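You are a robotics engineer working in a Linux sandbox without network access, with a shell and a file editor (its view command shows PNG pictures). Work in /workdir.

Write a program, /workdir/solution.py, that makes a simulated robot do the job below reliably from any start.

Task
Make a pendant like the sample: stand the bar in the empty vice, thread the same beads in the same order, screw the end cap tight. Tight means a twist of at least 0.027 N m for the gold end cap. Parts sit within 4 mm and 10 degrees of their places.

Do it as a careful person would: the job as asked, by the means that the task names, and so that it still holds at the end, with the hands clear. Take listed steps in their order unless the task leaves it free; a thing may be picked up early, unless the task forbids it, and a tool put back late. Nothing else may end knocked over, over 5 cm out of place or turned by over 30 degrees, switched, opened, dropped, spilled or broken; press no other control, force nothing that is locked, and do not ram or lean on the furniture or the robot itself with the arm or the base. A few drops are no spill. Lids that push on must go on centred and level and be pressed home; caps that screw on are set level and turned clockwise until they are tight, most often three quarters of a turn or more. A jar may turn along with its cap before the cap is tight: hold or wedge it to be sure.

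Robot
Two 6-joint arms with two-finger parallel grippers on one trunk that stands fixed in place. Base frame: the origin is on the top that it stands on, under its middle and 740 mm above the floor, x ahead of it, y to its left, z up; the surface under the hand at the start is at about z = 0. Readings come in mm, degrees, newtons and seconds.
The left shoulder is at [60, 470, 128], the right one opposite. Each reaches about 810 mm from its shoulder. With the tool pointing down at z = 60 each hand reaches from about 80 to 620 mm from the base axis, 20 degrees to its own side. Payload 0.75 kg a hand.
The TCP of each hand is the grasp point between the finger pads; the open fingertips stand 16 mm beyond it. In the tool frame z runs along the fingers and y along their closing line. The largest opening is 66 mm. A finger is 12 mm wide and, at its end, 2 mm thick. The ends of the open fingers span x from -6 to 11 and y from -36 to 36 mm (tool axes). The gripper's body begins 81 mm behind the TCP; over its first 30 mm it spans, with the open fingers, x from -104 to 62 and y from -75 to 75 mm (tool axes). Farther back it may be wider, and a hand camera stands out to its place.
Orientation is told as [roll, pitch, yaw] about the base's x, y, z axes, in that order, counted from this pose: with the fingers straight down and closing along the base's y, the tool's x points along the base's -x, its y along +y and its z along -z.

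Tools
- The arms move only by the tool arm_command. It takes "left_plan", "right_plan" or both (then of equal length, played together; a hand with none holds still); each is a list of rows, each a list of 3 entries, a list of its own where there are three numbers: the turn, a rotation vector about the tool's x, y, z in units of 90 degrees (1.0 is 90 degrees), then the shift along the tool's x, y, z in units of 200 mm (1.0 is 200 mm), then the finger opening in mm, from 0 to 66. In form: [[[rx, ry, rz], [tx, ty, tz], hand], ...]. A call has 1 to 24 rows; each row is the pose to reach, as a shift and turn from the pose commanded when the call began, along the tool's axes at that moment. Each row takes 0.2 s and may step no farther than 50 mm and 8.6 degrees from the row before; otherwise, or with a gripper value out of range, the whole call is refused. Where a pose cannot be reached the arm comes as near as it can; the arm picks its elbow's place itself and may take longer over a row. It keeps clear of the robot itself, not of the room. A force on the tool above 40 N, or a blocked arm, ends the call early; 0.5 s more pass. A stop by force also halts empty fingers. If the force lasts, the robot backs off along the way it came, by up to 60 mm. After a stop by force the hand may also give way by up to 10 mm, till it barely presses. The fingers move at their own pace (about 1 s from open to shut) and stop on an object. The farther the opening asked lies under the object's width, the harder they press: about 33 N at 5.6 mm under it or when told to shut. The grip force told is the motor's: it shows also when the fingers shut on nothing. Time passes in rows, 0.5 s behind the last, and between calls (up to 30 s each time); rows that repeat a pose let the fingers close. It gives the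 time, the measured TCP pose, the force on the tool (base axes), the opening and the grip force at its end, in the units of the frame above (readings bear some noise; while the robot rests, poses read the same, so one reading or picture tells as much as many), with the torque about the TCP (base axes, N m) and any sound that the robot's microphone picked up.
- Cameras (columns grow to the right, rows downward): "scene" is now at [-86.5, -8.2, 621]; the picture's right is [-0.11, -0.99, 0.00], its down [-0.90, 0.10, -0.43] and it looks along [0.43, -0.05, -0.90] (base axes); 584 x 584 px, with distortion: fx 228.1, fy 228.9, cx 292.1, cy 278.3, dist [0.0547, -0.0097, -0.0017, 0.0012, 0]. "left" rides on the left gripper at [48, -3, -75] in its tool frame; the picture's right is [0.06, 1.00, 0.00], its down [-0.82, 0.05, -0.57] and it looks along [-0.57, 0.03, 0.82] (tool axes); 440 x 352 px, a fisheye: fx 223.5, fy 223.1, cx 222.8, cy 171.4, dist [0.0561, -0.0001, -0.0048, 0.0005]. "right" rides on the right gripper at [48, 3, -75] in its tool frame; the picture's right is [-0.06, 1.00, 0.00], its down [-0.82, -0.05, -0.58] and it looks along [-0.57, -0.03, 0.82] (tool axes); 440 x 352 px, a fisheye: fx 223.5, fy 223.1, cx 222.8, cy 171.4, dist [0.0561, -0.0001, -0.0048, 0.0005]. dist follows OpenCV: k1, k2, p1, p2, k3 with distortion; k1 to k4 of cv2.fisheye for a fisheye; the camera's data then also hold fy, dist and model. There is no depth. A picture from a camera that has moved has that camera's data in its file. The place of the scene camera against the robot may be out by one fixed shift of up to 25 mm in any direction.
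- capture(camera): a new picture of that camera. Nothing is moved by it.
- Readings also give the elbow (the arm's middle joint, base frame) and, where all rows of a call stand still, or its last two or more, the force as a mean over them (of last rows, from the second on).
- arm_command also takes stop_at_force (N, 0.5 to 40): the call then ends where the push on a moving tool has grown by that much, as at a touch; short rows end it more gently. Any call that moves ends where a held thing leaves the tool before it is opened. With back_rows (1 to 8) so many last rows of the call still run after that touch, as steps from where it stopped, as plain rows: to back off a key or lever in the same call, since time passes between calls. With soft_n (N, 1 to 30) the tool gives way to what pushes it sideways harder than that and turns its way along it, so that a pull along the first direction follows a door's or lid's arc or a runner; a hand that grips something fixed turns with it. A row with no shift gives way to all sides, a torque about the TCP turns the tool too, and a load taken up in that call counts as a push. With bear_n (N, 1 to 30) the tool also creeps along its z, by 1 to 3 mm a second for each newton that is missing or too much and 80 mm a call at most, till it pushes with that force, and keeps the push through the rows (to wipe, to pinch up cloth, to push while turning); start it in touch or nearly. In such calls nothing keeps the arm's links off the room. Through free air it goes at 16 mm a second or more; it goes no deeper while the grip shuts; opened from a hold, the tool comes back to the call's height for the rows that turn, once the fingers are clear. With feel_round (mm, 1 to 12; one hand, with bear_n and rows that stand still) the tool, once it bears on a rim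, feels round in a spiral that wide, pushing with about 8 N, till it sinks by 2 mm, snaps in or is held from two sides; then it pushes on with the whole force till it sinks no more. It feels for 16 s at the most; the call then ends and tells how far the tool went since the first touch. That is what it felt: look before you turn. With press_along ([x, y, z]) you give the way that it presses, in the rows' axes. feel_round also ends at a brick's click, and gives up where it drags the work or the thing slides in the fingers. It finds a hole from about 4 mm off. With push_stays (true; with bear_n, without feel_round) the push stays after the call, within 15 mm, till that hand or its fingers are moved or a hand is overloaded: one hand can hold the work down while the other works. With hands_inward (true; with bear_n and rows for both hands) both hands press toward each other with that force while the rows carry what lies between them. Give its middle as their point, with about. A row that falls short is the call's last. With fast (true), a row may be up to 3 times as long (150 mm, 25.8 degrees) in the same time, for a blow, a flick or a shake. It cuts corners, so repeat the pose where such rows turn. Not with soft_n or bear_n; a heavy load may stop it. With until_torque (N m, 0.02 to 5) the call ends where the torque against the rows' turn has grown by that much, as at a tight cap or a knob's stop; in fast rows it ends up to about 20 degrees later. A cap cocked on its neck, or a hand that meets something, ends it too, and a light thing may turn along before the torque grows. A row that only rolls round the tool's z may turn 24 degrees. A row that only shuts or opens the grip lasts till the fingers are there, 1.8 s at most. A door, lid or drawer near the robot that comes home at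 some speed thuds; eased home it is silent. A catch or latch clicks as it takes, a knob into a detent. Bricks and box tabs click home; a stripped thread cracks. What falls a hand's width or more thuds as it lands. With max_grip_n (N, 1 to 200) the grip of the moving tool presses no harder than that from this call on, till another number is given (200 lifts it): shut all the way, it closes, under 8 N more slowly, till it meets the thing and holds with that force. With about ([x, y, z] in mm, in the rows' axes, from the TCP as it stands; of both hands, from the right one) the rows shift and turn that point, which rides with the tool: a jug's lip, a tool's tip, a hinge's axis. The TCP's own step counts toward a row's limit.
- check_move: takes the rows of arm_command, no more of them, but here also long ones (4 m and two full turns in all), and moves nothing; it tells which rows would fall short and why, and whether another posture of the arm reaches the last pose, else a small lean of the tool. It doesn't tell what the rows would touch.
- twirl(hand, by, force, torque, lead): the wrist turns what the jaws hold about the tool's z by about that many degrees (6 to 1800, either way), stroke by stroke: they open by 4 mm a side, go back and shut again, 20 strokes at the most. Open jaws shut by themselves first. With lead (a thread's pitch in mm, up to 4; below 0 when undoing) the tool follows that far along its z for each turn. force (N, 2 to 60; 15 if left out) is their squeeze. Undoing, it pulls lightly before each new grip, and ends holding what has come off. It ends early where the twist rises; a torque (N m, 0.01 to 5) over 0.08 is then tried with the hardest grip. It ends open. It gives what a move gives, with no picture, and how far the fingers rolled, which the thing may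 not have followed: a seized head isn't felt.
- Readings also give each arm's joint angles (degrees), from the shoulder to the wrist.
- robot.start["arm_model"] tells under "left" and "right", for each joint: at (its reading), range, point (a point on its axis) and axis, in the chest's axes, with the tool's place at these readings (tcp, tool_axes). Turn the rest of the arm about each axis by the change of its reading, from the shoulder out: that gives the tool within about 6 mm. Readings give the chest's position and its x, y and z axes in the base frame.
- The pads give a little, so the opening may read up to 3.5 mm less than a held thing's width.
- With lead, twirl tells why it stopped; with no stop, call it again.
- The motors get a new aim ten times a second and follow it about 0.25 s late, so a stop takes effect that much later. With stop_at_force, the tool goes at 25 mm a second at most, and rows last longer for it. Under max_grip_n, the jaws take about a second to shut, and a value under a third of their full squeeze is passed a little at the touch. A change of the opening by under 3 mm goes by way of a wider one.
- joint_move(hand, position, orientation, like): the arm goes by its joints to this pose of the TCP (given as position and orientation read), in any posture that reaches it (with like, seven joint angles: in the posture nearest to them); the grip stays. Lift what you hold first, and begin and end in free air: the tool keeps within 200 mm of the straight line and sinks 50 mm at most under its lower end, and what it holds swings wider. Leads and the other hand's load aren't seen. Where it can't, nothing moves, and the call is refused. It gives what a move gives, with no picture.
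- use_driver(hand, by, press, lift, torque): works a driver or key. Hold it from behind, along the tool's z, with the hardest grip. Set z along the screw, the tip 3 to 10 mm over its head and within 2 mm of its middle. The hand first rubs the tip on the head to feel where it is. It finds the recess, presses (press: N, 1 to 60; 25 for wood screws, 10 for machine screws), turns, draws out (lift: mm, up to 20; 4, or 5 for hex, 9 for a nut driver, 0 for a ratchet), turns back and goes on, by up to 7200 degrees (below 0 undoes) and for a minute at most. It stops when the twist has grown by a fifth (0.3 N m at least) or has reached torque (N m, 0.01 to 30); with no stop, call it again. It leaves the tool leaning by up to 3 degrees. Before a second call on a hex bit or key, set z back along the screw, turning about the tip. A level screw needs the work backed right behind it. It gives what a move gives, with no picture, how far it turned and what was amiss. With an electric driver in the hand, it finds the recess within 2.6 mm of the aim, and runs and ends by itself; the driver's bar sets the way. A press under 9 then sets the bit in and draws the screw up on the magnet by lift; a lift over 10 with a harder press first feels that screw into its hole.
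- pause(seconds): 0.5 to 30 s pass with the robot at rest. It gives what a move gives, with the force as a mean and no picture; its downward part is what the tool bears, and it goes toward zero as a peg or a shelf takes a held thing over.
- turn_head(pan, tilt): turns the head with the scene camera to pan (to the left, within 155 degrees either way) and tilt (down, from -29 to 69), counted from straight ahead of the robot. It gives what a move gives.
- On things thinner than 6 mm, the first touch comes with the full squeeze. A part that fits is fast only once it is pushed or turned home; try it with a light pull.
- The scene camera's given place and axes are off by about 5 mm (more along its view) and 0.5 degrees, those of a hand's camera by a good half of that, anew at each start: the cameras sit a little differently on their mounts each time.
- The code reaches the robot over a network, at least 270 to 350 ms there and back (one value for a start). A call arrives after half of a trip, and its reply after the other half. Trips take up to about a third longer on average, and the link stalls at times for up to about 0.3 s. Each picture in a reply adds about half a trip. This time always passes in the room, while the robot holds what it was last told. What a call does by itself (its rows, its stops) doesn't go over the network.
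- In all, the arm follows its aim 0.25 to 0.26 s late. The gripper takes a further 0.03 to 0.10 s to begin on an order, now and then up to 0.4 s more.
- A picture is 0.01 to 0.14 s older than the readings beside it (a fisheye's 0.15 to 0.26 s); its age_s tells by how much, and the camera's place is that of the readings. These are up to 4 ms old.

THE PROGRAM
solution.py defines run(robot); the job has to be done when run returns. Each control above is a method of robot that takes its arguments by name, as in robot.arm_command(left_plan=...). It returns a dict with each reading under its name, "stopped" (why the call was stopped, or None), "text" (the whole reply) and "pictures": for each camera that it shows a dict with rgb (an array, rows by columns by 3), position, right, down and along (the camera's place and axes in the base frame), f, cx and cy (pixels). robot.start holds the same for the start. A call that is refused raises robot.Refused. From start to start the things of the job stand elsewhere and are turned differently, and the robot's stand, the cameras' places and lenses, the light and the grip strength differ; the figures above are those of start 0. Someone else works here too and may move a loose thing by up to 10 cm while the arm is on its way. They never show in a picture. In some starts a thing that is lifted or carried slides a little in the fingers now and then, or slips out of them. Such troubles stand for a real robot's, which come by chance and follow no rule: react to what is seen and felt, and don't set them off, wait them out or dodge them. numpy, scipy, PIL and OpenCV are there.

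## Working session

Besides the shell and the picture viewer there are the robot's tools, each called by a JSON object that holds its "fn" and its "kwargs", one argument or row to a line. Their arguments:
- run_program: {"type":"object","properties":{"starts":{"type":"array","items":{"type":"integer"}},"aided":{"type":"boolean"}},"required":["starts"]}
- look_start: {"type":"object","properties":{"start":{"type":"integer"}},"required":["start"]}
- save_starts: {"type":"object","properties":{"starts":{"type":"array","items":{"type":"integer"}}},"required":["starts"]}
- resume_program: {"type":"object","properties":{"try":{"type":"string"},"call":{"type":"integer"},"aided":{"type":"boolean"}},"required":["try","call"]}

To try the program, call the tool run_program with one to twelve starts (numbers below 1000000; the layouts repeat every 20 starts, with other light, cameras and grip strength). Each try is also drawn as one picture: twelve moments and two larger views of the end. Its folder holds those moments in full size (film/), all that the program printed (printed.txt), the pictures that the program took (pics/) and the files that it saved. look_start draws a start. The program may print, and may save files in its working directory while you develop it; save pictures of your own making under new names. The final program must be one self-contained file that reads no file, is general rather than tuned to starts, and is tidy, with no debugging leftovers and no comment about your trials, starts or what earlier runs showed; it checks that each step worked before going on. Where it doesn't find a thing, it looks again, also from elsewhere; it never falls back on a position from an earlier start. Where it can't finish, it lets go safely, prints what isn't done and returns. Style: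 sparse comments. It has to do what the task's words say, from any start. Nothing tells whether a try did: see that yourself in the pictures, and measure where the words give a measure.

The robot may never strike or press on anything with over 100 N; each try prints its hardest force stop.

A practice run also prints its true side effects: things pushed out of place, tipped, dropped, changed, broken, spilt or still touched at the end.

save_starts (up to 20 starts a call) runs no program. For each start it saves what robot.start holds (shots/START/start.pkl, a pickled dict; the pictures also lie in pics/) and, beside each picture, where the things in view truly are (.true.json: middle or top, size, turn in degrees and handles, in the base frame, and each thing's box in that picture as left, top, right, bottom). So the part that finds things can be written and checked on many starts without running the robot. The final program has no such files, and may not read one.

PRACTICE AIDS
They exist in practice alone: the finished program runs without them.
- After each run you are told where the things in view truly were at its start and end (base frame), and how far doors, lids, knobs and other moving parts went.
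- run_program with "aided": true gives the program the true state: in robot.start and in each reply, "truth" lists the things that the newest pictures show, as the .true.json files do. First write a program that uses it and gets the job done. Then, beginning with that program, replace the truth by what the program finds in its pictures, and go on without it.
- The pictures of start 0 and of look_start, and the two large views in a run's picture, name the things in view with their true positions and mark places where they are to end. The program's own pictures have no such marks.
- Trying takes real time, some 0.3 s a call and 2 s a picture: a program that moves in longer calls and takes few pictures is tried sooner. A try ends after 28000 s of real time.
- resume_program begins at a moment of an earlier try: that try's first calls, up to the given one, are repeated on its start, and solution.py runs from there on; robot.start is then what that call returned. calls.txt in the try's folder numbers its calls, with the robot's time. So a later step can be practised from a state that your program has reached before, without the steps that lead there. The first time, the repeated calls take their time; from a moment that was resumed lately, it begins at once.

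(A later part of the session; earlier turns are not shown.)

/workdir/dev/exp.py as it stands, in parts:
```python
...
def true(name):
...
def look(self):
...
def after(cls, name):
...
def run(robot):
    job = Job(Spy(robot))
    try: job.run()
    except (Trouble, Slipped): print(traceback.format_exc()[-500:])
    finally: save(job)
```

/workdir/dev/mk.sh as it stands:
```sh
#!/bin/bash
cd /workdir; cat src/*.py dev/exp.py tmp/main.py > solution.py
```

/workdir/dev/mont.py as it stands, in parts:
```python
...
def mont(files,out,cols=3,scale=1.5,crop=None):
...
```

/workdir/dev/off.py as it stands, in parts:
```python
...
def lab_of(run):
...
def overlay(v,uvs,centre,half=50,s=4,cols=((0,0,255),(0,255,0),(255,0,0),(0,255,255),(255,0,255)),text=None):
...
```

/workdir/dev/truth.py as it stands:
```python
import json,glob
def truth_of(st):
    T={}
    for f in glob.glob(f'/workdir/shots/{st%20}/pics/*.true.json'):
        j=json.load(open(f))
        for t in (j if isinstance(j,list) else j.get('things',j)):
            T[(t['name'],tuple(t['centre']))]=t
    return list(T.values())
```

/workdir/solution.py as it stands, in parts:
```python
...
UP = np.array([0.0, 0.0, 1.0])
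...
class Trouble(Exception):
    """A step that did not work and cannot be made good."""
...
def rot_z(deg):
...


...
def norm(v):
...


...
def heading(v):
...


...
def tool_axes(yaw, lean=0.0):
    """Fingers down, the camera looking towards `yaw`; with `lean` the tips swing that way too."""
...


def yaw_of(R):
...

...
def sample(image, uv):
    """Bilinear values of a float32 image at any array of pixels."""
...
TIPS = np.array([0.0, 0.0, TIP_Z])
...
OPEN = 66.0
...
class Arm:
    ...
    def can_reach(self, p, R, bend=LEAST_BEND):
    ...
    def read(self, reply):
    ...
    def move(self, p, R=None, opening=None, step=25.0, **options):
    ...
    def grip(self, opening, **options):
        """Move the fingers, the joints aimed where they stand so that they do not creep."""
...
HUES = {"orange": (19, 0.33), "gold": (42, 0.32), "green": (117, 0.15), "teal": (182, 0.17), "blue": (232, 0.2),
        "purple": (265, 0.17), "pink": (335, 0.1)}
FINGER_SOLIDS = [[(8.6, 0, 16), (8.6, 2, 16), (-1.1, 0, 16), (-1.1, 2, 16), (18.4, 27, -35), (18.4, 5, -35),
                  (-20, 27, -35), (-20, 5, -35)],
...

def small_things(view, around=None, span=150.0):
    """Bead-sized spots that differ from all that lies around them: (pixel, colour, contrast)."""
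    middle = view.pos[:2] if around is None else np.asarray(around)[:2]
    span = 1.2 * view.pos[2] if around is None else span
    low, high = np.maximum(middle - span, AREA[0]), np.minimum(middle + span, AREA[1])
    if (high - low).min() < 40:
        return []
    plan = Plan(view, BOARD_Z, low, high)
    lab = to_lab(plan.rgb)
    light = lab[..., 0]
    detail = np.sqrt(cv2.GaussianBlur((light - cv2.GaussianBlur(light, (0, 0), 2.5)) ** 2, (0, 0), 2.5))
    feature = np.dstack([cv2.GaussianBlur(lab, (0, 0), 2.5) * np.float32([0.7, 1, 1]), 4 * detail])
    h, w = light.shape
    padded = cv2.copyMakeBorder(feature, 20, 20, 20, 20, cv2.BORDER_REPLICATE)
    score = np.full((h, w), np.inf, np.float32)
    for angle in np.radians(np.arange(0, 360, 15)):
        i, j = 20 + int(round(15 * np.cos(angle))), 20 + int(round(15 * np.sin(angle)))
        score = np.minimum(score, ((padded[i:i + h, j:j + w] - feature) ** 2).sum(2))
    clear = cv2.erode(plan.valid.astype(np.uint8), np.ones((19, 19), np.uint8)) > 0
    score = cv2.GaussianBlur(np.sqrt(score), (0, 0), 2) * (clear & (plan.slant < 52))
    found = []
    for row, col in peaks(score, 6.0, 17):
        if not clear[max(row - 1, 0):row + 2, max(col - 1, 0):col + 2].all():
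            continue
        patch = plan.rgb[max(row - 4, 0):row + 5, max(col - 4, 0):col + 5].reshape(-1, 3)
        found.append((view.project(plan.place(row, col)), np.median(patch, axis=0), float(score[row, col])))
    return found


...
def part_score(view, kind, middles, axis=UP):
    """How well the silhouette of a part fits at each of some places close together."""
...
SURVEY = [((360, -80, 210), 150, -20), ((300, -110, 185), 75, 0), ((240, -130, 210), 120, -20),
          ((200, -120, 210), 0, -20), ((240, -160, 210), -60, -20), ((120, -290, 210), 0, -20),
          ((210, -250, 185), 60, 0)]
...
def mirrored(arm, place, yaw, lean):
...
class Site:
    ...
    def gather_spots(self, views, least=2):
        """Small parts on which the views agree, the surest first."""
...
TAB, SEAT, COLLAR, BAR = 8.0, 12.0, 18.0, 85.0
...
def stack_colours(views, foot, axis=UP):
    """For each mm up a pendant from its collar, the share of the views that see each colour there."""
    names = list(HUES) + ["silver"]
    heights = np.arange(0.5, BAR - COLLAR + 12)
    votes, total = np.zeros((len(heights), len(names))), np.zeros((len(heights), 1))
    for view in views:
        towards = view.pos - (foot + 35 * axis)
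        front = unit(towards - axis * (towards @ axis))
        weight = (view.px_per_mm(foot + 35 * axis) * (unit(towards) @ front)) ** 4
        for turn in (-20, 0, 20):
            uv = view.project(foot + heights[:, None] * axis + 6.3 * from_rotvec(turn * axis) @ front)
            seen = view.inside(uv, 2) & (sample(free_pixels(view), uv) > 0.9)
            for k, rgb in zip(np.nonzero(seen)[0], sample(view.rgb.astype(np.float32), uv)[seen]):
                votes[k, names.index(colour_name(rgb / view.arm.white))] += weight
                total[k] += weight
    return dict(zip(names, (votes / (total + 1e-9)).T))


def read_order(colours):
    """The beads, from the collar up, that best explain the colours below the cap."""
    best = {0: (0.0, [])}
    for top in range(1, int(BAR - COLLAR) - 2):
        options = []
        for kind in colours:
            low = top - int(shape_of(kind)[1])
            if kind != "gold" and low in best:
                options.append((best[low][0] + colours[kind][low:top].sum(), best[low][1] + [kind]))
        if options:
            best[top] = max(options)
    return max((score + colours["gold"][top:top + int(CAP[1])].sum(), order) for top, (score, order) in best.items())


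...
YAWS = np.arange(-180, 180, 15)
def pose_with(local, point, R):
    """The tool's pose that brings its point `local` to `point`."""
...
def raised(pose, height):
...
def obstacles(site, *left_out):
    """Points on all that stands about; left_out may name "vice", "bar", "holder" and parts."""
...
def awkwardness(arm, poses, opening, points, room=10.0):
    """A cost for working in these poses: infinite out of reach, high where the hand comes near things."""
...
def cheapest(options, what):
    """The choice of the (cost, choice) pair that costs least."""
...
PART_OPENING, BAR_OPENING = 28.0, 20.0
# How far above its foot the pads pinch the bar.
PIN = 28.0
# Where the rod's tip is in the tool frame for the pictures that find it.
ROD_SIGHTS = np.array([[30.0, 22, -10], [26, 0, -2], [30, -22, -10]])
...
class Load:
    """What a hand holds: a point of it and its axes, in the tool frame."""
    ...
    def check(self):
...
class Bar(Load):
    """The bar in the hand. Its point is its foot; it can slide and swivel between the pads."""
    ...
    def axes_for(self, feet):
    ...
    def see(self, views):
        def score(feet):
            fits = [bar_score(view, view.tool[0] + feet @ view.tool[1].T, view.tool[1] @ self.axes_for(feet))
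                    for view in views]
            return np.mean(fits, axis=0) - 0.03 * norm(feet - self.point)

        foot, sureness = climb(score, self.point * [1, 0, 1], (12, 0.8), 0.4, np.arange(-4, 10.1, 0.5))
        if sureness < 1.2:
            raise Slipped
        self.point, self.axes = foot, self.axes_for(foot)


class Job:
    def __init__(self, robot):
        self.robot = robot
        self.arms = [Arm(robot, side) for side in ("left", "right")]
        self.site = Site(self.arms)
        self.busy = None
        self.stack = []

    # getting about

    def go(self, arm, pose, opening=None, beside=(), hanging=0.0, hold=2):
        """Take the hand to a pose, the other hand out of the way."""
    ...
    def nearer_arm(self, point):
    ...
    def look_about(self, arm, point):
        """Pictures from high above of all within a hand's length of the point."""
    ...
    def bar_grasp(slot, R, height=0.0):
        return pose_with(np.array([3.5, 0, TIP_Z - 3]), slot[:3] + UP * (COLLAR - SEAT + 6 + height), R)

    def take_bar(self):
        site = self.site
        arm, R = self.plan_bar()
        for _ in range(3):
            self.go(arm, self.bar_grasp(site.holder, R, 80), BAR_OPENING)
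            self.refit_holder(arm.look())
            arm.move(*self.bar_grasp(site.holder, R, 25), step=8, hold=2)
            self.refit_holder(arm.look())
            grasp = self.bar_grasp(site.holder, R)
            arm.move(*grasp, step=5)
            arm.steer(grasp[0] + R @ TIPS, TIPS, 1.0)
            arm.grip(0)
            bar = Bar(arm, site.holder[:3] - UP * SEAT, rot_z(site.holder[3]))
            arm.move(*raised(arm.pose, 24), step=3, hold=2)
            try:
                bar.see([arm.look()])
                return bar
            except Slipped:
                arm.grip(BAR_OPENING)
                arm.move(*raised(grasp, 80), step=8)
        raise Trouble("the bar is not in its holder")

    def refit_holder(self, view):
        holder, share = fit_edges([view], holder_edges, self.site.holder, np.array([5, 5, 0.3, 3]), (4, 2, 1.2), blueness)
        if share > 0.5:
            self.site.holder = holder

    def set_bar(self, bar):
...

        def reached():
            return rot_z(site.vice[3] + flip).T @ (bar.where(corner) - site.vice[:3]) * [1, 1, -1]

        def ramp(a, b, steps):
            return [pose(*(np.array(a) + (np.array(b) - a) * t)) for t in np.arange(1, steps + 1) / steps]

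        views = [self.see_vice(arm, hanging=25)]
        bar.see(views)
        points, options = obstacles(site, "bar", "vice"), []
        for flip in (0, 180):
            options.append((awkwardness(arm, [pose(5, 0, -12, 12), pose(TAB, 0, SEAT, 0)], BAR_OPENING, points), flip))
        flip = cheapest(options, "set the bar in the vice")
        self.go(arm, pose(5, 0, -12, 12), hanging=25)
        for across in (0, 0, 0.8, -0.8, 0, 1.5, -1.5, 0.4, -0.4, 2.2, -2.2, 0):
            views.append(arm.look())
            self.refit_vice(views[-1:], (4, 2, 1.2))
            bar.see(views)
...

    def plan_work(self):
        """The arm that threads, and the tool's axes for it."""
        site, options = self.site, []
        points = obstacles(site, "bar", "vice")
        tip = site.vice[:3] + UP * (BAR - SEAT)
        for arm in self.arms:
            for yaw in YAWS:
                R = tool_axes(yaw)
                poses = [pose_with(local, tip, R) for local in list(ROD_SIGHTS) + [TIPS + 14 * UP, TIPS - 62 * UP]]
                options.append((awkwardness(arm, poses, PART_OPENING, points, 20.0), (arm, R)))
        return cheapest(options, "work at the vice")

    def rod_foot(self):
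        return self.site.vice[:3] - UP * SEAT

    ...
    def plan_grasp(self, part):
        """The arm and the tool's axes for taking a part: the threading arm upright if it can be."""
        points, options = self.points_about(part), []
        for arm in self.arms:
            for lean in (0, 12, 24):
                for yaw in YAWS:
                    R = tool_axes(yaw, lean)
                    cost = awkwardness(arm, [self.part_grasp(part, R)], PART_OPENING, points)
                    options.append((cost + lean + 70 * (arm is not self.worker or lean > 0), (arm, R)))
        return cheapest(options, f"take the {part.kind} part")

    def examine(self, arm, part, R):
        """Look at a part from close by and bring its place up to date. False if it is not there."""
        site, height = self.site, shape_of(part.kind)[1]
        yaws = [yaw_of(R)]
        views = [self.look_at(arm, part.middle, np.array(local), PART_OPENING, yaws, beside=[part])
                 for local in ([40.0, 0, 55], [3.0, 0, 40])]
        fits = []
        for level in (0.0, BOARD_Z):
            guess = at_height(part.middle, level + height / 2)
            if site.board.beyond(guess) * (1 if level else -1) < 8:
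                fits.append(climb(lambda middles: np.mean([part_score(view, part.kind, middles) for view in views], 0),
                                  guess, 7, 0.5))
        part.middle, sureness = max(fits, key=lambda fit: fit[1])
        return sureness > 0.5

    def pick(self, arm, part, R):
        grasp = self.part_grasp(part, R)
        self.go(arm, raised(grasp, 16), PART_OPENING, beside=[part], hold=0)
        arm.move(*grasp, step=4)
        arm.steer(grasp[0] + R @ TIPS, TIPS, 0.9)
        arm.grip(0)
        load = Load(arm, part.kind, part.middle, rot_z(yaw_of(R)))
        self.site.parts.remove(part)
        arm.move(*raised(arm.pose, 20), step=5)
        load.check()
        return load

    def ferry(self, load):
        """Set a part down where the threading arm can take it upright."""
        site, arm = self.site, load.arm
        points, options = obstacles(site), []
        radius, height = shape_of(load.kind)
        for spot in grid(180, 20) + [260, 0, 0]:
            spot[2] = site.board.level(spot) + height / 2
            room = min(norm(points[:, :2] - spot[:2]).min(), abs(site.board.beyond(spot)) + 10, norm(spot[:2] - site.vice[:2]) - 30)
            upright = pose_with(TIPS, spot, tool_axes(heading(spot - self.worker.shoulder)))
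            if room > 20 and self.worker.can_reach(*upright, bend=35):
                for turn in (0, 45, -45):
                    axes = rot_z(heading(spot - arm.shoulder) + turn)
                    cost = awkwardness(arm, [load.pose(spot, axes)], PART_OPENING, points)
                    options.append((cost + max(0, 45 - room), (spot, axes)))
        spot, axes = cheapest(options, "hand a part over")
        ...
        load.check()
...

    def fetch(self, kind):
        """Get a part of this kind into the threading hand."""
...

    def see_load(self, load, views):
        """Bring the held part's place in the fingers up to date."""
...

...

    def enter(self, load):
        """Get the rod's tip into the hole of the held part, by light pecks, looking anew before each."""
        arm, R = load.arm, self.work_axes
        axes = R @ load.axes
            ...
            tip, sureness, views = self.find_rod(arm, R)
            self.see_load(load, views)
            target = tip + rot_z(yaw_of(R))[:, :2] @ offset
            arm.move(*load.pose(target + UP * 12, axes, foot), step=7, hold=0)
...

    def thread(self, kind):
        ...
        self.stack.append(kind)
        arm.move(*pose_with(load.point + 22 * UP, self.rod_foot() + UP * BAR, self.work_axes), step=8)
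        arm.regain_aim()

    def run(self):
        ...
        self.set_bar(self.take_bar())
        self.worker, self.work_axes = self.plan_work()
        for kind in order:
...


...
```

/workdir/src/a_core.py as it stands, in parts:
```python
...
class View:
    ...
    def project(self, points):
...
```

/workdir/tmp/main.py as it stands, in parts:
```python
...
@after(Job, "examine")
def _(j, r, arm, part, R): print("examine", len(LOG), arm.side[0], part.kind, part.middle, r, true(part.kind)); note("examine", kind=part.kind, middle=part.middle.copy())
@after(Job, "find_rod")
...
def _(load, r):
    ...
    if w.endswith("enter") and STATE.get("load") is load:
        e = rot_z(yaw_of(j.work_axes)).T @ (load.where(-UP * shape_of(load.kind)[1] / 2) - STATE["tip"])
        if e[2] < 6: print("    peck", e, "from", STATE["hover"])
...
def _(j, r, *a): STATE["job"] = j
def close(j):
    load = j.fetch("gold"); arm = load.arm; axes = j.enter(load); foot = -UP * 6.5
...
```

```bash
cd /workdir && python3 - <<'E'
def rep(path, old, new):
    s=open(path).read(); assert s.count(old)==1,(path,old,s.count(old)); open(path,'w').write(s.replace(old,new))
def between(path,a,b,new):
    s=open(path).read(); i=s.index(a); j=s.index(b,i) if b else len(s); open(path,'w').write(s[:i]+new+s[j:])
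open('dev/ed.py','w').write('''def rep(path, old, new):
    s=open(path).read(); assert s.count(old)==1,(path,old,s.count(old)); open(path,'w').write(s.replace(old,new))
def between(path,a,b,new):
    s=open(path).read(); i=s.index(a); j=s.index(b,i) if b else len(s); open(path,'w').write(s[:i]+new+s[j:])
A,B,C,D,E,F,G=['/workdir/src/'+n+'.py' for n in 'a_core b_arm c_see d_survey e_vice f_plan g_job'.split()]
M='/workdir/tmp/main.py'
''')
exec(open('dev/ed.py').read())
rep(C,'''FINGER_SOLIDS =''','''# Hue and saturation on a bead's side, where light from the table falls.
SIDE_HUES = {"orange": (21, 0.78), "gold": (40, 0.78), "green": (102, 0.4), "teal": (164, 0.42), "blue": (242, 0.35),
             "purple": (297, 0.33), "pink": (357, 0.27), "silver": (45, 0.05)}
FINGER_SOLIDS =''')
rep(C,'''def small_things(''','''def side_colours(rgb):
    """For each of some colours, the number of the nearest entry in SIDE_HUES."""
    hue, saturation, _ = cv2.cvtColor(np.float32(rgb / 255)[None], cv2.COLOR_RGB2HSV)[0].T
    known = np.array([s * np.exp(1j * np.radians(h)) for h, s in SIDE_HUES.values()])
    return np.abs((saturation * np.exp(1j * np.radians(hue)))[:, None] - known).argmin(1)


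def small_things(''')
rep(E,'''    names = list(HUES) + ["silver"]
''','')
rep(E,'''    votes, total = np.zeros((len(heights), len(names))), np.zeros((len(heights), 1))
''','''    votes = np.zeros((len(heights), len(SIDE_HUES)))
''')
between(E,'            for k, rgb in zip(np.nonzero(seen)','def read_order','''            votes[np.arange(len(uv)), side_colours(sample(view.rgb.astype(np.float32), uv) / view.arm.white)] += weight * seen
    return dict(zip(SIDE_HUES, votes.T / (votes.sum(1) + 1e-9)))


''')
rep(G,'PIN = 28.0','PIN = 32.0')
rep(G,'UP * (COLLAR - SEAT + 6 + height)','UP * (PIN - SEAT - 4 + height)')
between(G,'            bar = Bar(arm, site.holder','    def refit_holder','''            bar = Bar(arm, site.holder[:3] - UP * SEAT, rot_z(site.holder[3]))
            if arm.width < 4.5:
                arm.move(*raised(arm.pose, 24), step=3, hold=2)
                if bar.see([arm.look()]):
                    return bar
            arm.grip(BAR_OPENING)
            arm.move(*raised(grasp, 80), step=8)
        raise Trouble("the bar is not in its holder")

''')
rep(G,'''        if sureness < 1.2:
            raise Slipped
        self.point, self.axes = foot, self.axes_for(foot)
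''','''        self.point, self.axes = foot, self.axes_for(foot)
        return sureness > 1.2
''')
rep(G,'''        bar.see(views)
        points''','''        if not bar.see(views):
            raise Slipped
        points''')
rep(G,'''            bar.see(views)
''','''            if not bar.see(views):
                raise Slipped
''')
between(G,'    def plan_work','    def rod_foot','''    def plan_stations(self):
        """For each arm that can work at the rod, what that costs and the tool's axes for it."""
        points = obstacles(self.site, "bar", "vice")
        tip = self.rod_foot() + UP * BAR
        places = list(ROD_SIGHTS) + [TIPS + 14 * UP, TIPS - 62 * UP]
        best = {arm: min((awkwardness(arm, [pose_with(local, tip, tool_axes(yaw)) for local in places],
                                      PART_OPENING, points, 20.0), yaw) for yaw in YAWS) for arm in self.arms}
        least = cheapest([(cost, cost) for cost, _ in best.values()], "work at the vice")
        self.stations = {arm: (cost - least, tool_axes(yaw)) for arm, (cost, yaw) in best.items() if cost < least + 50}

''')
rep(G,'''                    options.append((cost + lean + 70 * (arm is not self.worker or lean > 0), (arm, R)))''',
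'''                    cost += self.stations[arm][0] if arm in self.stations and not lean else 70 + lean
                    options.append((cost, (arm, R)))''')
rep(G,'''        """The arm and the tool's axes for taking a part: the threading arm upright if it can be."""''','''        """The arm and the tool's axes for taking a part: if it can be, upright with an arm that reaches the rod."""''')
rep(G,'''        part.middle, sureness = max(fits, key=lambda fit: fit[1])
        return sureness > 0.5
''','''        part.middle = max(fits, key=lambda fit: fit[1])[0]
        self.scores = [part_score(view, part.kind, part.middle[None])[0] for view in views]
        return min(self.scores) > 0.5
''')
rep(G,'''        load = Load(arm, part.kind, part.middle, rot_z(yaw_of(R)))
        self.site.parts.remove(part)
''','''        load = Load(arm, part.kind, part.middle, rot_z(yaw_of(R)))
''')
rep(G,'''            upright = pose_with(TIPS, spot, tool_axes(heading(spot - self.worker.shoulder)))
            if room > 20 and self.worker.can_reach(*upright, bend=35):''','''            if room > 20 and any(worker.can_reach(*pose_with(TIPS, spot, tool_axes(heading(spot - worker.shoulder))), 35)
                                 for worker in self.stations):''')
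rep(G,'''"""Set a part down where the threading arm can take it upright."""''','''"""Set a part down where it can be taken upright for threading."""''')
between(G,'    def fetch','    def see_load','''    def seek_parts(self, kind):
        """Look for a part of this kind: about where one was last, then all over the table."""
        site = self.site
        for place in self.lost_at[::-1][:2] + [None]:
            if place is None:
                views = self.look_all_over()
            else:
                views = self.look_about(self.nearer_arm(place), place)
            for view in views:
                view.spots = small_things(view)
            for part in site.gather_spots(views):
                if part.strength > 6 * len(views) ** 0.7 + 10:
                    site.parts = [old for old in site.parts if norm(old.middle - part.middle) > 9] + [part]
            if any(part.kind == kind for part in site.parts):
                return
        raise Trouble(f"no {kind} part is to be found")

    def look_all_over(self):
        views = []
        for arm in self.arms:
            for pose in SURVEY:
                self.go(arm, mirrored(arm, *pose), OPEN)
                views.append(arm.look())
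        return views

    def fetch(self, kind):
        """Get a part of this kind, upright, into a hand that reaches the rod."""
        site = self.site
        for _ in range(10):
            if not any(part.kind == kind for part in site.parts):
                self.seek_parts(kind)
            part = next(part for part in site.parts if part.kind == kind)
            arm, R = self.plan_grasp(part)
            load = self.pick(arm, part, R) if self.examine(arm, part, R) else None
            site.parts.remove(part)
            if load is None or arm.width < 5:
                self.lost_at.append(part.middle)
            elif arm in self.stations and R[2, 2] < -0.999:
                return load
            else:
                self.ferry(load)
        raise Trouble(f"the {kind} part cannot be picked up")

''')
rep(G,'''        arm.move(*raised(arm.pose, 20), step=5)
        load.check()
        return load''','''        arm.move(*raised(arm.pose, 20), step=5)
        return load''')
rep(G,'''        self.stack = []
''','''        self.stack = []
        self.stations = {}
        self.lost_at = []
''')
rep(G,'arm, R = load.arm, self.work_axes','arm, R = load.arm, self.stations[load.arm][1]')
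rep(G,'''            self.see_load(load, views)
''','''            if sureness < 0.3:
                raise Trouble("the rod is not to be seen")
            self.see_load(load, views)
''')
rep(G,'self.rod_foot() + UP * BAR, self.work_axes), step=8)','self.rod_foot() + UP * BAR, self.stations[arm][1]), step=8, hold=2)\n        arm.look()')
rep(G,'self.worker, self.work_axes = self.plan_work()','self.plan_stations()')
rep(M,'yaw_of(j.work_axes)','yaw_of(load.arm.pose[1])')
rep(M,'j.work_axes','j.stations[arm][1]')
rep(M,'part.middle, r, true(part.kind))','part.middle, np.array(j.scores), true(part.kind))')
rep(M,'''def close(j):''','''@after(Bar, "__init__")
def _(bar, r, *a): print("  bar init", bar.point)
@after(Job, "plan_stations")
def _(j, r): print("stations", {a.side: (round(c), round(yaw_of(R))) for a, (c, R) in j.stations.items()})
@after(Job, "seek_parts")
def _(j, r, kind): print("sought", kind, [(p.kind, int(p.strength), p.middle.round().tolist()) for p in j.site.parts])
def close(j):''')
E
sed -i 's/print(traceback.format_exc()\[-500:\])/print("FAILED", [f.name for f in traceback.extract_tb(sys.exc_info()[2]) if f.name != "g"], repr(sys.exc_info()[1]))/' dev/exp.py
cat >> dev/exp.py <<'E'
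import builtins
_out = open("out.txt", "w")
def print(*a): builtins.print(*a, file=_out, flush=True); (str(a[0]).startswith(("FAILED", "The ", "Not ", "Done")) and builtins.print(*a))
E
dev/mk.sh; python3 -c "import ast;ast.parse(open('/workdir/solution.py').read())"
```

```text
(no output)
```

{"fn": "run_program", "kwargs": {
  "starts": [8,5,12],
  "aided": true
}}

```text
start 8: the program ran to its end; ended at 480 s after 267 calls; force stops 0; side effects: pendant bead2 is still touched; picture: runs/021_start8/film.png
truly, at the start (base frame, mm): bead vice middle [215.0, -40.0, 24.0], turned 124.0 degrees; pendant bar middle [219.0, 33.0, 57.0], turned -180.0 degrees; silver spacer bead middle [297.0, -230.0, 4.0], turned 172.0 degrees; teal drum bead middle [207.0, 204.0, 6.0], turned 20.0 degrees; purple drum bead middle [301.0, -139.0, 6.0], turned 25.0 degrees; orange drum bead middle [294.0, -191.0, 6.0], turned -133.0 degrees; blue drum bead middle [46.0, -209.0, 6.0], turned 120.0 degrees; silver spacer bead middle [232.0, 81.0, 16.0], turned -39.0 degrees; gold end cap middle [367.0, 95.0, 6.0], turned 170.0 degrees; beading board middle [179.0, -40.0, 13.0], turned 90.0 degrees; sample pendant middle [140.0, 95.0, 64.0], turned 90.0 degrees; green drum bead middle [131.0, -156.0, 18.0], turned 90.0 degrees; pink drum bead middle [179.0, -200.0, 18.0], turned 90.0 degrees
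truly, at the end (base frame, mm): bead vice middle [214.0, -38.0, 24.0], turned 124.0 degrees; pendant bar middle [214.0, -38.0, 66.0], turned -55.0 degrees; silver spacer bead middle [297.0, -230.0, 4.0], turned 172.0 degrees; teal drum bead middle [214.0, -38.0, 56.0], turned 5.0 degrees; purple drum bead middle [222.0, -10.0, 126.0], turned 52.0 degrees; orange drum bead middle [294.0, -191.0, 6.0], turned -133.0 degrees; blue drum bead middle [46.0, -209.0, 6.0], turned 120.0 degrees; gold end cap middle [367.0, 95.0, 6.0], turned 170.0 degrees; beading board middle [179.0, -40.0, 13.0], turned 90.0 degrees; sample pendant middle [140.0, 95.0, 64.0], turned 90.0 degrees; green drum bead middle [131.0, -156.0, 18.0], turned 90.0 degrees; pink drum bead middle [179.0, -200.0, 18.0], turned 90.0 degrees
The sample, from the vice up: silver, teal, purple, orange, blue, silver
FAILED ['run', 'run', 'thread', 'enter'] Trouble('the rod is not to be seen')

start 5: the program ran to its end; ended at 744 s after 406 calls; force stops 0; side effects: pendant end is still touched; picture: runs/021_start5/film.png
truly, at the start (base frame, mm): bead vice middle [170.0, -50.0, 24.0], turned 1.0 degrees; pendant bar middle [219.0, 83.0, 57.0], turned 180.0 degrees; silver spacer bead middle [15.0, -138.0, 4.0], turned -62.0 degrees; teal drum bead middle [139.0, 270.0, 6.0], turned -138.0 degrees; purple drum bead middle [363.0, -63.0, 6.0], turned 116.0 degrees; orange drum bead middle [344.0, 119.0, 6.0], turned 45.0 degrees; blue drum bead middle [244.0, 174.0, 18.0], turned 115.0 degrees; silver spacer bead middle [295.0, 17.0, 4.0], turned 38.0 degrees; gold end cap middle [169.0, -120.0, 18.0], turned 110.0 degrees; pink drum bead middle [179.0, -150.0, 18.0],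 turned 90.0 degrees; beading board middle [179.0, 10.0, 13.0], turned 90.0 degrees; sample pendant middle [140.0, 145.0, 64.0], turned 90.0 degrees; green drum bead middle [131.0, -106.0, 18.0], turned 90.0 degrees
truly, at the end (base frame, mm): bead vice middle [170.0, -50.0, 24.0], turned 2.0 degrees; pendant bar middle [182.0, -22.0, 87.0], turned -172.0 degrees; silver spacer bead middle [144.0, -266.0, 5.0], turned -82.0 degrees; teal drum bead middle [182.0, -21.0, 77.0], turned -136.0 degrees; purple drum bead middle [181.0, -22.0, 88.0], turned 145.0 degrees; orange drum bead middle [181.0, -22.0, 99.0], turned 29.0 degrees; blue drum bead middle [180.0, -22.0, 110.0], turned 102.0 degrees; gold end cap middle [180.0, -23.0, 132.0], turned -120.0 degrees; beading board middle [179.0, 10.0, 13.0], turned 90.0 degrees; green drum bead middle [131.0, -106.0, 18.0], turned 90.0 degrees; pink drum bead middle [179.0, -150.0, 18.0], turned 90.0 degrees; sample pendant middle [140.0, 145.0, 64.0], turned 90.0 degrees
The sample, from the vice up: silver, teal, purple, orange, blue, silver
FAILED ['run', 'run', 'close', 'enter'] Trouble('the rod is not to be seen')

start 12: the program ran to its end; ended at 454 s after 238 calls; force stops 0; side effects: pendant bead4 is still touched; picture: runs/021_start12/film.png
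truly, at the start (base frame, mm): bead vice middle [188.0, -17.0, 24.0], turned 137.0 degrees; pendant bar middle [269.0, 33.0, 57.0], turned 180.0 degrees; silver spacer bead middle [282.0, -305.0, 4.0], turned 19.0 degrees; teal drum bead middle [112.0, -241.0, 6.0], turned -76.0 degrees; purple drum bead middle [248.0, -105.0, 18.0], turned 10.0 degrees; orange drum bead middle [165.0, -125.0, 18.0], turned -170.0 degrees; blue drum bead middle [331.0, 19.0, 6.0], turned 54.0 degrees; silver spacer bead middle [166.0, -272.0, 4.0], turned -124.0 degrees; gold end cap middle [331.0, 217.0, 6.0], turned 95.0 degrees; sample pendant middle [190.0, 95.0, 64.0], turned 90.0 degrees; pink drum bead middle [229.0, -200.0, 18.0], turned 90.0 degrees; beading board middle [229.0, -40.0, 13.0], turned 90.0 degrees; green drum bead middle [181.0, -156.0, 18.0], turned 90.0 degrees
truly, at the end (base frame, mm): bead vice middle [188.0, -17.0, 24.0], turned 137.0 degrees; pendant bar middle [188.0, -17.0, 66.0], turned 137.0 degrees; silver spacer bead middle [282.0, -305.0, 4.0], turned 19.0 degrees; teal drum bead middle [187.0, -17.0, 56.0], turned -34.0 degrees; purple drum bead middle [187.0, -17.0, 67.0], turned 25.0 degrees; orange drum bead middle [188.0, -16.0, 78.0], turned 156.0 degrees; blue drum bead middle [195.0, -43.0, 123.0], turned -19.0 degrees; silver spacer bead middle [187.0, -17.0, 46.0], turned -110.0 degrees; gold end cap middle [331.0, 217.0, 6.0], turned 95.0 degrees; beading board middle [229.0, -40.0, 13.0], turned 90.0 degrees; green drum bead middle [181.0, -156.0, 18.0], turned 90.0 degrees; sample pendant middle [190.0, 95.0, 64.0], turned 90.0 degrees; pink drum bead middle [229.0, -200.0, 18.0], turned 90.0 degrees
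The sample, from the vice up: silver, teal, purple, orange, blue, silver
FAILED ['run', 'run', 'thread', 'enter'] Trouble('the rod is not to be seen')
```

```bash
cd /workdir && for s in 8 5 12; do echo == $s; cut -c1-170 runs/021_start$s/out.txt | sed 's/pendant bar//; s/thread\/fetch\///' ; done
```

```text
== 8
parts [('silver', 204), ('purple', 174), ('pink', 170), ('gold', 157), ('teal', 149), ('green', 149), ('orange', 149), ('blue', 124), ('silver', 124)] vice [222.44 -39.48
The sample, from the vice up: silver, teal, purple, orange, blue, silver
bar plan left 0 lean 0
  grip take_bar 1.6 33.4
  bar init [ 2.51  0.   37.23]
  bar seen 20 [ 0.91  0.4  34.23] -3.2 [' [227  35  78] y180 t0']
  bar seen 21 [ 3.01  0.4  36.73] 0.9 [' [199 -51 129] y30 t1']
  bar seen 22 [ 3.21  0.4  36.73] 1.2 [' [221 -35  89] y-56 t11']
  bar [ 5.7 -0.9  0.8]
  bar [ 5.81  0.04 -4.78]
  bar [ 5.67 -0.2  -5.75]
  bar [  8.86  -0.09 -10.69]
stations {'left': (5, -75), 'right': (0, 75)}
examine 24 l silver [239.97  81.05  16.  ] [2.29 0.97] ['silver spacer  [240  81  16] y-38 t0']
  grip pick 9.4 33.1
  rod 28 [ 3.1  2.1 71.5] 0.75 [' [224 -37  66] y-56 t3']
  load [ 1.84  0.4  13.77] 1.03
    peck [-0.13 -0.42 -5.09] from [2.11 0.58 0.34]
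    peck [-0.04 -0.23 -7.38] from [2.11 0.58 0.34]
examine 31 l teal [215.08 203.42   5.5 ] [2.78 2.32] ['teal drum bead [215 204   6] y20 t0']
  grip pick 12.9 33.2
  rod 35 [ 2.8  1.6 73. ] 0.76 [' [224 -38  66] y-56 t2']
  load [ 3.49  0.4  11.88] 1.66
    peck [-0.32 -0.12 -7.9 ] from [ 0.08 -1.03 -0.05]
    peck [-0.28 -0.14 -8.38] from [ 0.08 -1.03 -0.05]
examine 38 r purple [ 308.61 -138.37    5.5 ] [3.15 2.87] ['purple drum be [ 309 -139    6] y25 t0']
  grip pick 12.9 33.0
  rod 42 [ 0.3 -0.7 72.5] 0.77 [' [222 -39  66] y-56 t0']
  load [ 3.42  0.7  10.85] 1.48
    peck [ 1.5  -0.31 -0.33] from [ 0.22 -0.54  2.14]
  rod 45 [ 0.4 -0.3 73. ] 0.35 [' [222 -39  66] y-55 t0']
  load [ 3.42  0.7  10.85] 1.51
    peck [ 1.72  0.15 -1.06] from [-0.64  0.23  5.08]
    peck [ 2.73 -0.56 -1.14] from [-0.64  0.23  5.08]
  rod 48 [ 0.4 -0.4 73.5] 0.97 [' [222 -39  66] y-55 t0']
  load [ 3.42  0.7  10.85] 1.47
    peck [ 3.2  -0.36 -1.3 ] from [ 1.09 -0.25  4.65]
    peck [ 3.42 -0.41 -1.4 ] from [ 1.09 -0.25  4.65]
  rod 51 [ 0.5  0.  72. ] 0.68 [' [222 -38  66] y-54 t0']
  load [ 3.42  0.7  10.85] 1.39
    peck [ 1.8  -0.75  0.1 ] from [-1.61  0.19  4.87]
  rod 54 [ 0.6 -0.1 73. ] 0.39 [' [222 -38  66] y-54 t0']
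  load [ 3.42  0.7  10.85] 1.37
    peck [ 1.76  0.84 -0.96] from [-0.58  1.26  4.69]
  rod 57 [ 0.  -0.3 73. ] 0.62 [' [222 -38  66] y-54 t0']
  load [ 3.42  0.7  10.85] 1.41
    peck [ 2.   -0.98 -0.93] from [-0.41 -0.9   1.3 ]
  rod 60 [ 0.5 -0.1 74. ] 0.71 [' [222 -38  66] y-54 t0']
  load [ 3.42  0.7  10.85] 1.38
    peck [ 1.48 -0.24 -1.89] from [-0.25 -0.12  4.58]
    peck [ 3.42 -1.14 -1.96] from [-0.25 -0.12  4.58]
  rod 63 [ 0.4  0.1 72.5] 0.26 [' [222 -38  66] y-55 t0']
FAILED ['run', 'run', 'thread', 'enter'] Trouble('the rod is not to be seen')
== 5
parts [('silver', 222), ('gold', 199), ('green', 174), ('orange', 174), ('purple', 174), ('pink', 157), ('blue', 124), ('teal', 99), ('silver', 74)] vice [169.32 -49.67  
The sample, from the vice up: silver, teal, purple, orange, blue, silver
bar plan left 0 lean 0
  grip take_bar 1.8 20.7
  bar init [ 3.53  0.   39.73]
  bar seen 20 [ 7.63  0.7  43.23] 6.7 [' [218  87  79] y-180 t0']
  bar seen 21 [ 3.83  0.5  40.23] 0.7 [' [147 -65 128] y29 t1']
  bar seen 22 [ 3.83  0.4  40.23] 0.7 [' [176 -48  86] y-179 t12']
  bar [ 6.22  0.72 -2.95]
  bar [ 7.03  0.43 -4.76]
  bar [  8.38   0.11 -11.87]
stations {'left': (3, -75), 'right': (0, 75)}
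examine 24 r silver [294.09  16.53   4.  ] [2.36 0.99] ['silver spacer  [  15 -139    4] y-62 t0', 'silver spacer  [294  18   4] y38 t0']
  grip pick 9.4 20.4
  rod 28 [-0.4 -0.2 72. ] 0.96 [' [169 -49  66] y-179 t0']
  load [ 1.8  -0.6  13.62] 0.96
    peck [ 1.31  0.03 -0.09] from [0.2  1.27 3.97]
  rod 31 [-0.3  0.1 72. ] 0.7 [' [169 -49  66] y-179 t0']
  load [ 1.8  -0.6  13.62] 0.97
    peck [ 0.04  0.29 -2.78] from [ 0.33 -0.3   3.54]
    peck [-0.29  0.41 -5.59] from [ 0.33 -0.3   3.54]
examine 34 l teal [137.46 270.51   5.5 ] [2.84 2.38] ['teal drum bead [136 271   6] y-138 t0']
  grip pick 12.9 21.0
  rod 38 [ 0.3 -4.  73. ] 1.14 [' [169 -51  66] y-179 t3']
  load [ 1.84  0.5  11.78] 1.58
    peck [ 0.21  0.86 -9.  ] from [-0.34  0.21 -0.12]
    peck [ -0.37   0.2  -11.2 ] from [-0.34  0.21 -0.12]
examine 41 r purple [363.49 -61.93   5.5 ] [2.97 2.82] ['purple drum be [363 -61   6] y116 t0']
  grip pick 12.9 21.2
  rod 45 [-1.   0.1 72.5] 0.9 [' [169 -49  66] y-179 t0']
  load [ 1.32 -0.2  11.32] 1.72
    peck [ 1.24  0.37 -0.8 ] from [0.15 0.16 2.42]
  rod 48 [-0.9  0.  73. ] 0.58 [' [169 -49  66] y-179 t0']
  load [ 1.32 -0.2  11.32] 1.73
    peck [ 0.88 -0.28 -0.93] from [-0.17  0.75  5.27]
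  rod 51 [-0.9 -0.3 72. ] 0.57 [' [169 -49  66] y-179 t0']
  load [ 1.32 -0.2  11.32] 1.72
    peck [ 2.56 -0.24 -0.16] from [ 1.25 -0.24  4.44]
  rod 54 [-1.2 -0.3 73. ] 0.59 [' [169 -49  66] y-179 t0']
  load [ 1.32 -0.2  11.32] 1.72
    peck [-0.29 -0.3  -1.07] from [ 0.47 -0.07  3.81]
    peck [ 1.27  0.37 -1.21] from [ 0.47 -0.07  3.81]
  rod 57 [-0.6 -0.2 72. ] 0.34 [' [169 -49  66] y-178 t0']
  load [ 1.32 -0.3  11.32] 1.73
    peck [ 0.02  0.53 -4.  ] from [-0.04  1.65  4.2 ]
    peck [-0.44  0.51 -6.8 ] from [-0.04  1.65  4.2 ]
examine 60 l orange [336.87 114.17   5.5 ] [-0.01  0.09] ['orange drum be [380 171   6] y56 t0']
sought orange [('green', 174, [131.0, -106.0, 18.0]), ('pink', 157, [178.0, -149.0, 18.0]), ('blue', 124, [243.0, 175.0, 18.0]), ('silver', 74, [17.0, -140.0, 4.0]), ('or
examine 66 l orange [380.46 171.43   5.5 ] [2.44 2.12] ['orange drum be [380 171   6] y56 t0']
  grip pick 13.3 21.1
  rod 70 [ 0.1 -2.6 74. ] 0.94 [' [169 -50  66] y-179 t2']
  load [ 3.77  0.3  12.5 ] 1.71
    peck [ 0.08  0.2  -3.7 ] from [0.07 0.21 2.5 ]
    peck [-0.25 -0.11 -7.99] from [0.07 0.21 2.5 ]
examine 73 l blue [243.17 175.18  17.5 ] [2.98 2.78] ['blue drum bead [242 175  18] y115 t0']
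  grip pick 13.3 20.8
  rod 77 [ 0.1  0.2 73.5] 0.55 [' [169 -49  66] y-179 t0']
  load [ 2.73  0.5  11.49] 1.97
    peck [ 1.45  0.1  -0.56] from [ 2.05 -0.18  0.58]
  rod 80 [ 0.  -0.6 72.5] 0.94 [' [169 -49  66] y-179 t0']
  load [ 2.73  0.5  11.49] 1.97
    peck [ 0.51 -0.02 -6.69] from [-0.36 -0.3  -0.47]
    peck [ 0.51  0.01 -8.17] from [-0.36 -0.3  -0.47]
examine 83 r silver [  15.03 -140.59    4.  ] [1.6  1.27] ['silver spacer  [  15 -139    4] y-62 t0']
  grip pick 9.4 21.5
  rod 87 [-5.5 -7.1 71.5] 0.38 [' [169 -49  66] y-179 t0']
  load [ 4.4 -0.1 12.7] 0.59
    peck [ 0.33  0.3  -4.31] from [-0.86  0.24  5.68]
    peck [ 0.38 -0.83 -6.9 ] from [-0.86  0.24  5.68]
examine 90 r gold [ 169.44 -119.41   18.5 ] [2.4  2.07] ['gold end cap [ 169 -120   18] y110 t0']
  grip close/fetch/pick 10.8 20.8
  rod 94 [-0.7 -3.2 73. ] 0.81 [' [169 -50  66] y-178 t2']
  load [ 0.11 -0.4  10.1 ] 1.05
    peck [ 0.59  0.1  -3.09] from [ 0.36 -0.24  3.73]
    peck [ 1.96 -0.22 -3.17] from [ 0.36 -0.24  3.73]
  rod 97 [ 6.8 -5.2 74.5] 0.22 [' [175 -17  54] y-172 t21']
FAILED ['run', 'run', 'close', 'enter'] Trouble('the rod is not to be seen')
== 12
parts [('purple', 224), ('blue', 197), ('pink', 184), ('green', 174), ('orange', 171), ('teal', 124), ('gold', 110), ('silver', 99), ('silver', 99)] vice [187.63 -15.95  
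The sample, from the vice up: silver, teal, purple, orange, blue, silver
bar plan left 0 lean 0
  grip take_bar 1.5 33.3
  bar init [ 4.07  0.   40.19]
  bar seen 20 [ 6.97  0.3  41.69] 4.9 [' [269  35  78] y180 t0']
  bar seen 21 [ 6.67  0.3  41.69] 4.4 [' [192 -39 130] y105 t0']
  bar seen 22 [ 3.87  0.1  39.19] -0.4 [' [194 -20  92] y136 t7']
  bar [-4.88  0.05 -2.04]
  bar [-8.11 -0.01 -4.13]
  bar [ -9.67  -0.21 -12.03]
stations {'left': (0, -75), 'right': (0, 75)}
examine 24 r silver [ 163.35 -269.51    4.  ] [1.61 1.14] ['silver spacer  [ 279 -304    4] y19 t0', 'silver spacer  [ 164 -270    4] y-124 t0']
  grip pick 9.9 33.0
  rod 28 [ 1.6  1.3 74. ] 0.98 [' [189 -16  66] y136 t2']
  load [ 3.17  0.3  13.47] 0.9
    peck [-0.77 -0.67 -2.71] from [0.27 0.4  2.06]
    peck [-1.08 -0.89 -6.99] from [0.27 0.4  2.06]
examine 31 r teal [ 117.04 -233.27    5.5 ] [ 0.   -0.02] ['teal drum bead [ 122 -179    6] y-78 t0']
sought teal [('purple', 224, [247.0, -104.0, 18.0]), ('gold', 110, [330.0, 216.0, 6.0]), ('silver', 99, [279.0, -303.0, 4.0]), ('green', 99, [180.0, -154.0, 18.0]), ('tea
examine 37 r teal [ 122.36 -178.29    5.5 ] [2.64 2.03] ['teal drum bead [ 122 -179    6] y-78 t0']
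  grip pick 12.6 33.1
  rod 41 [ 0.1  0.  73.5] 1.26 [' [188 -16  66] y136 t0']
  load [ 2.65  0.1  12.06] 1.28
    peck [-0.15 -0.13 -2.94] from [-0.72 -0.3   4.05]
    peck [ 0.13 -0.08 -5.33] from [-0.72 -0.3   4.05]
examine 44 r purple [ 247.32 -103.07   17.5 ] [2.78 2.65] ['purple drum be [ 247 -104   18] y10 t0']
  grip pick 13.2 32.4
  rod 48 [ 0.  -0.1 73.5] 0.96 [' [188 -16  66] y136 t0']
  load [ 3.15  0.2  11.44] 1.61
    peck [-0.08 -0.04 -4.82] from [ 0.26 -0.19  2.28]
    peck [-0.14  0.06 -5.01] from [ 0.26 -0.19  2.28]
examine 51 r orange [ 163.7  -122.62   17.5 ] [2.67 2.62] ['orange drum be [ 164 -123   18] y-170 t0']
  grip pick 13.0 33.1
  rod 55 [-0.1 -0.1 73. ] 0.94 [' [188 -16  66] y136 t0']
  load [ 4.11  0.3  11.92] 1.45
    peck [ 1.09  0.37 -1.44] from [0.15 0.42 1.39]
    peck [ 3.71 -0.42 -1.39] from [0.15 0.42 1.39]
  rod 58 [-0.1  0.  74. ] 0.91 [' [188 -16  66] y137 t0']
  load [ 4.01  0.3  11.92] 1.44
    peck [ 0.31 -0.3  -3.35] from [ 0.56 -0.41  2.74]
    peck [-0.4  -0.45 -6.71] from [ 0.56 -0.41  2.74]
examine 61 l blue [331.49  19.28   5.5 ] [3.17 2.6 ] ['blue drum bead [331  19   6] y54 t0']
  grip pick 13.0 33.2
  rod 65 [-0.2 -0.2 72.5] 0.28 [' [188 -16  66] y137 t0']
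FAILED ['run', 'run', 'thread', 'enter'] Trouble('the rod is not to be seen')
```

```bash
cd /workdir && cat > tmp/t3.py <<'E'
exec(open('/workdir/dev/off.py').read())
ims=[]
for run,ks in (('021_start8',(45,63)),('021_start5',(57,87,94)),('021_start12',(65,41,28))):
    arms,views,conv=lab_of(run); N=pickle.load(open(f'runs/{run}/log.pkl','rb'))['notes']
    for n in N:
        if n['what']=='rod' and n['pic'] in ks:
            for v in views[n['pic']-3:n['pic']]:
                ims.append(overlay(v,[v.project(n['tip'])],v.project(n['vice'][:3]+UP*64),55,2.4,text=f"{run[4:]} {n['pic']}"))
mont(ims,'/workdir/tmp/m.png',6,1)
E
python3 tmp/t3.py
```

```text
(no output)
```

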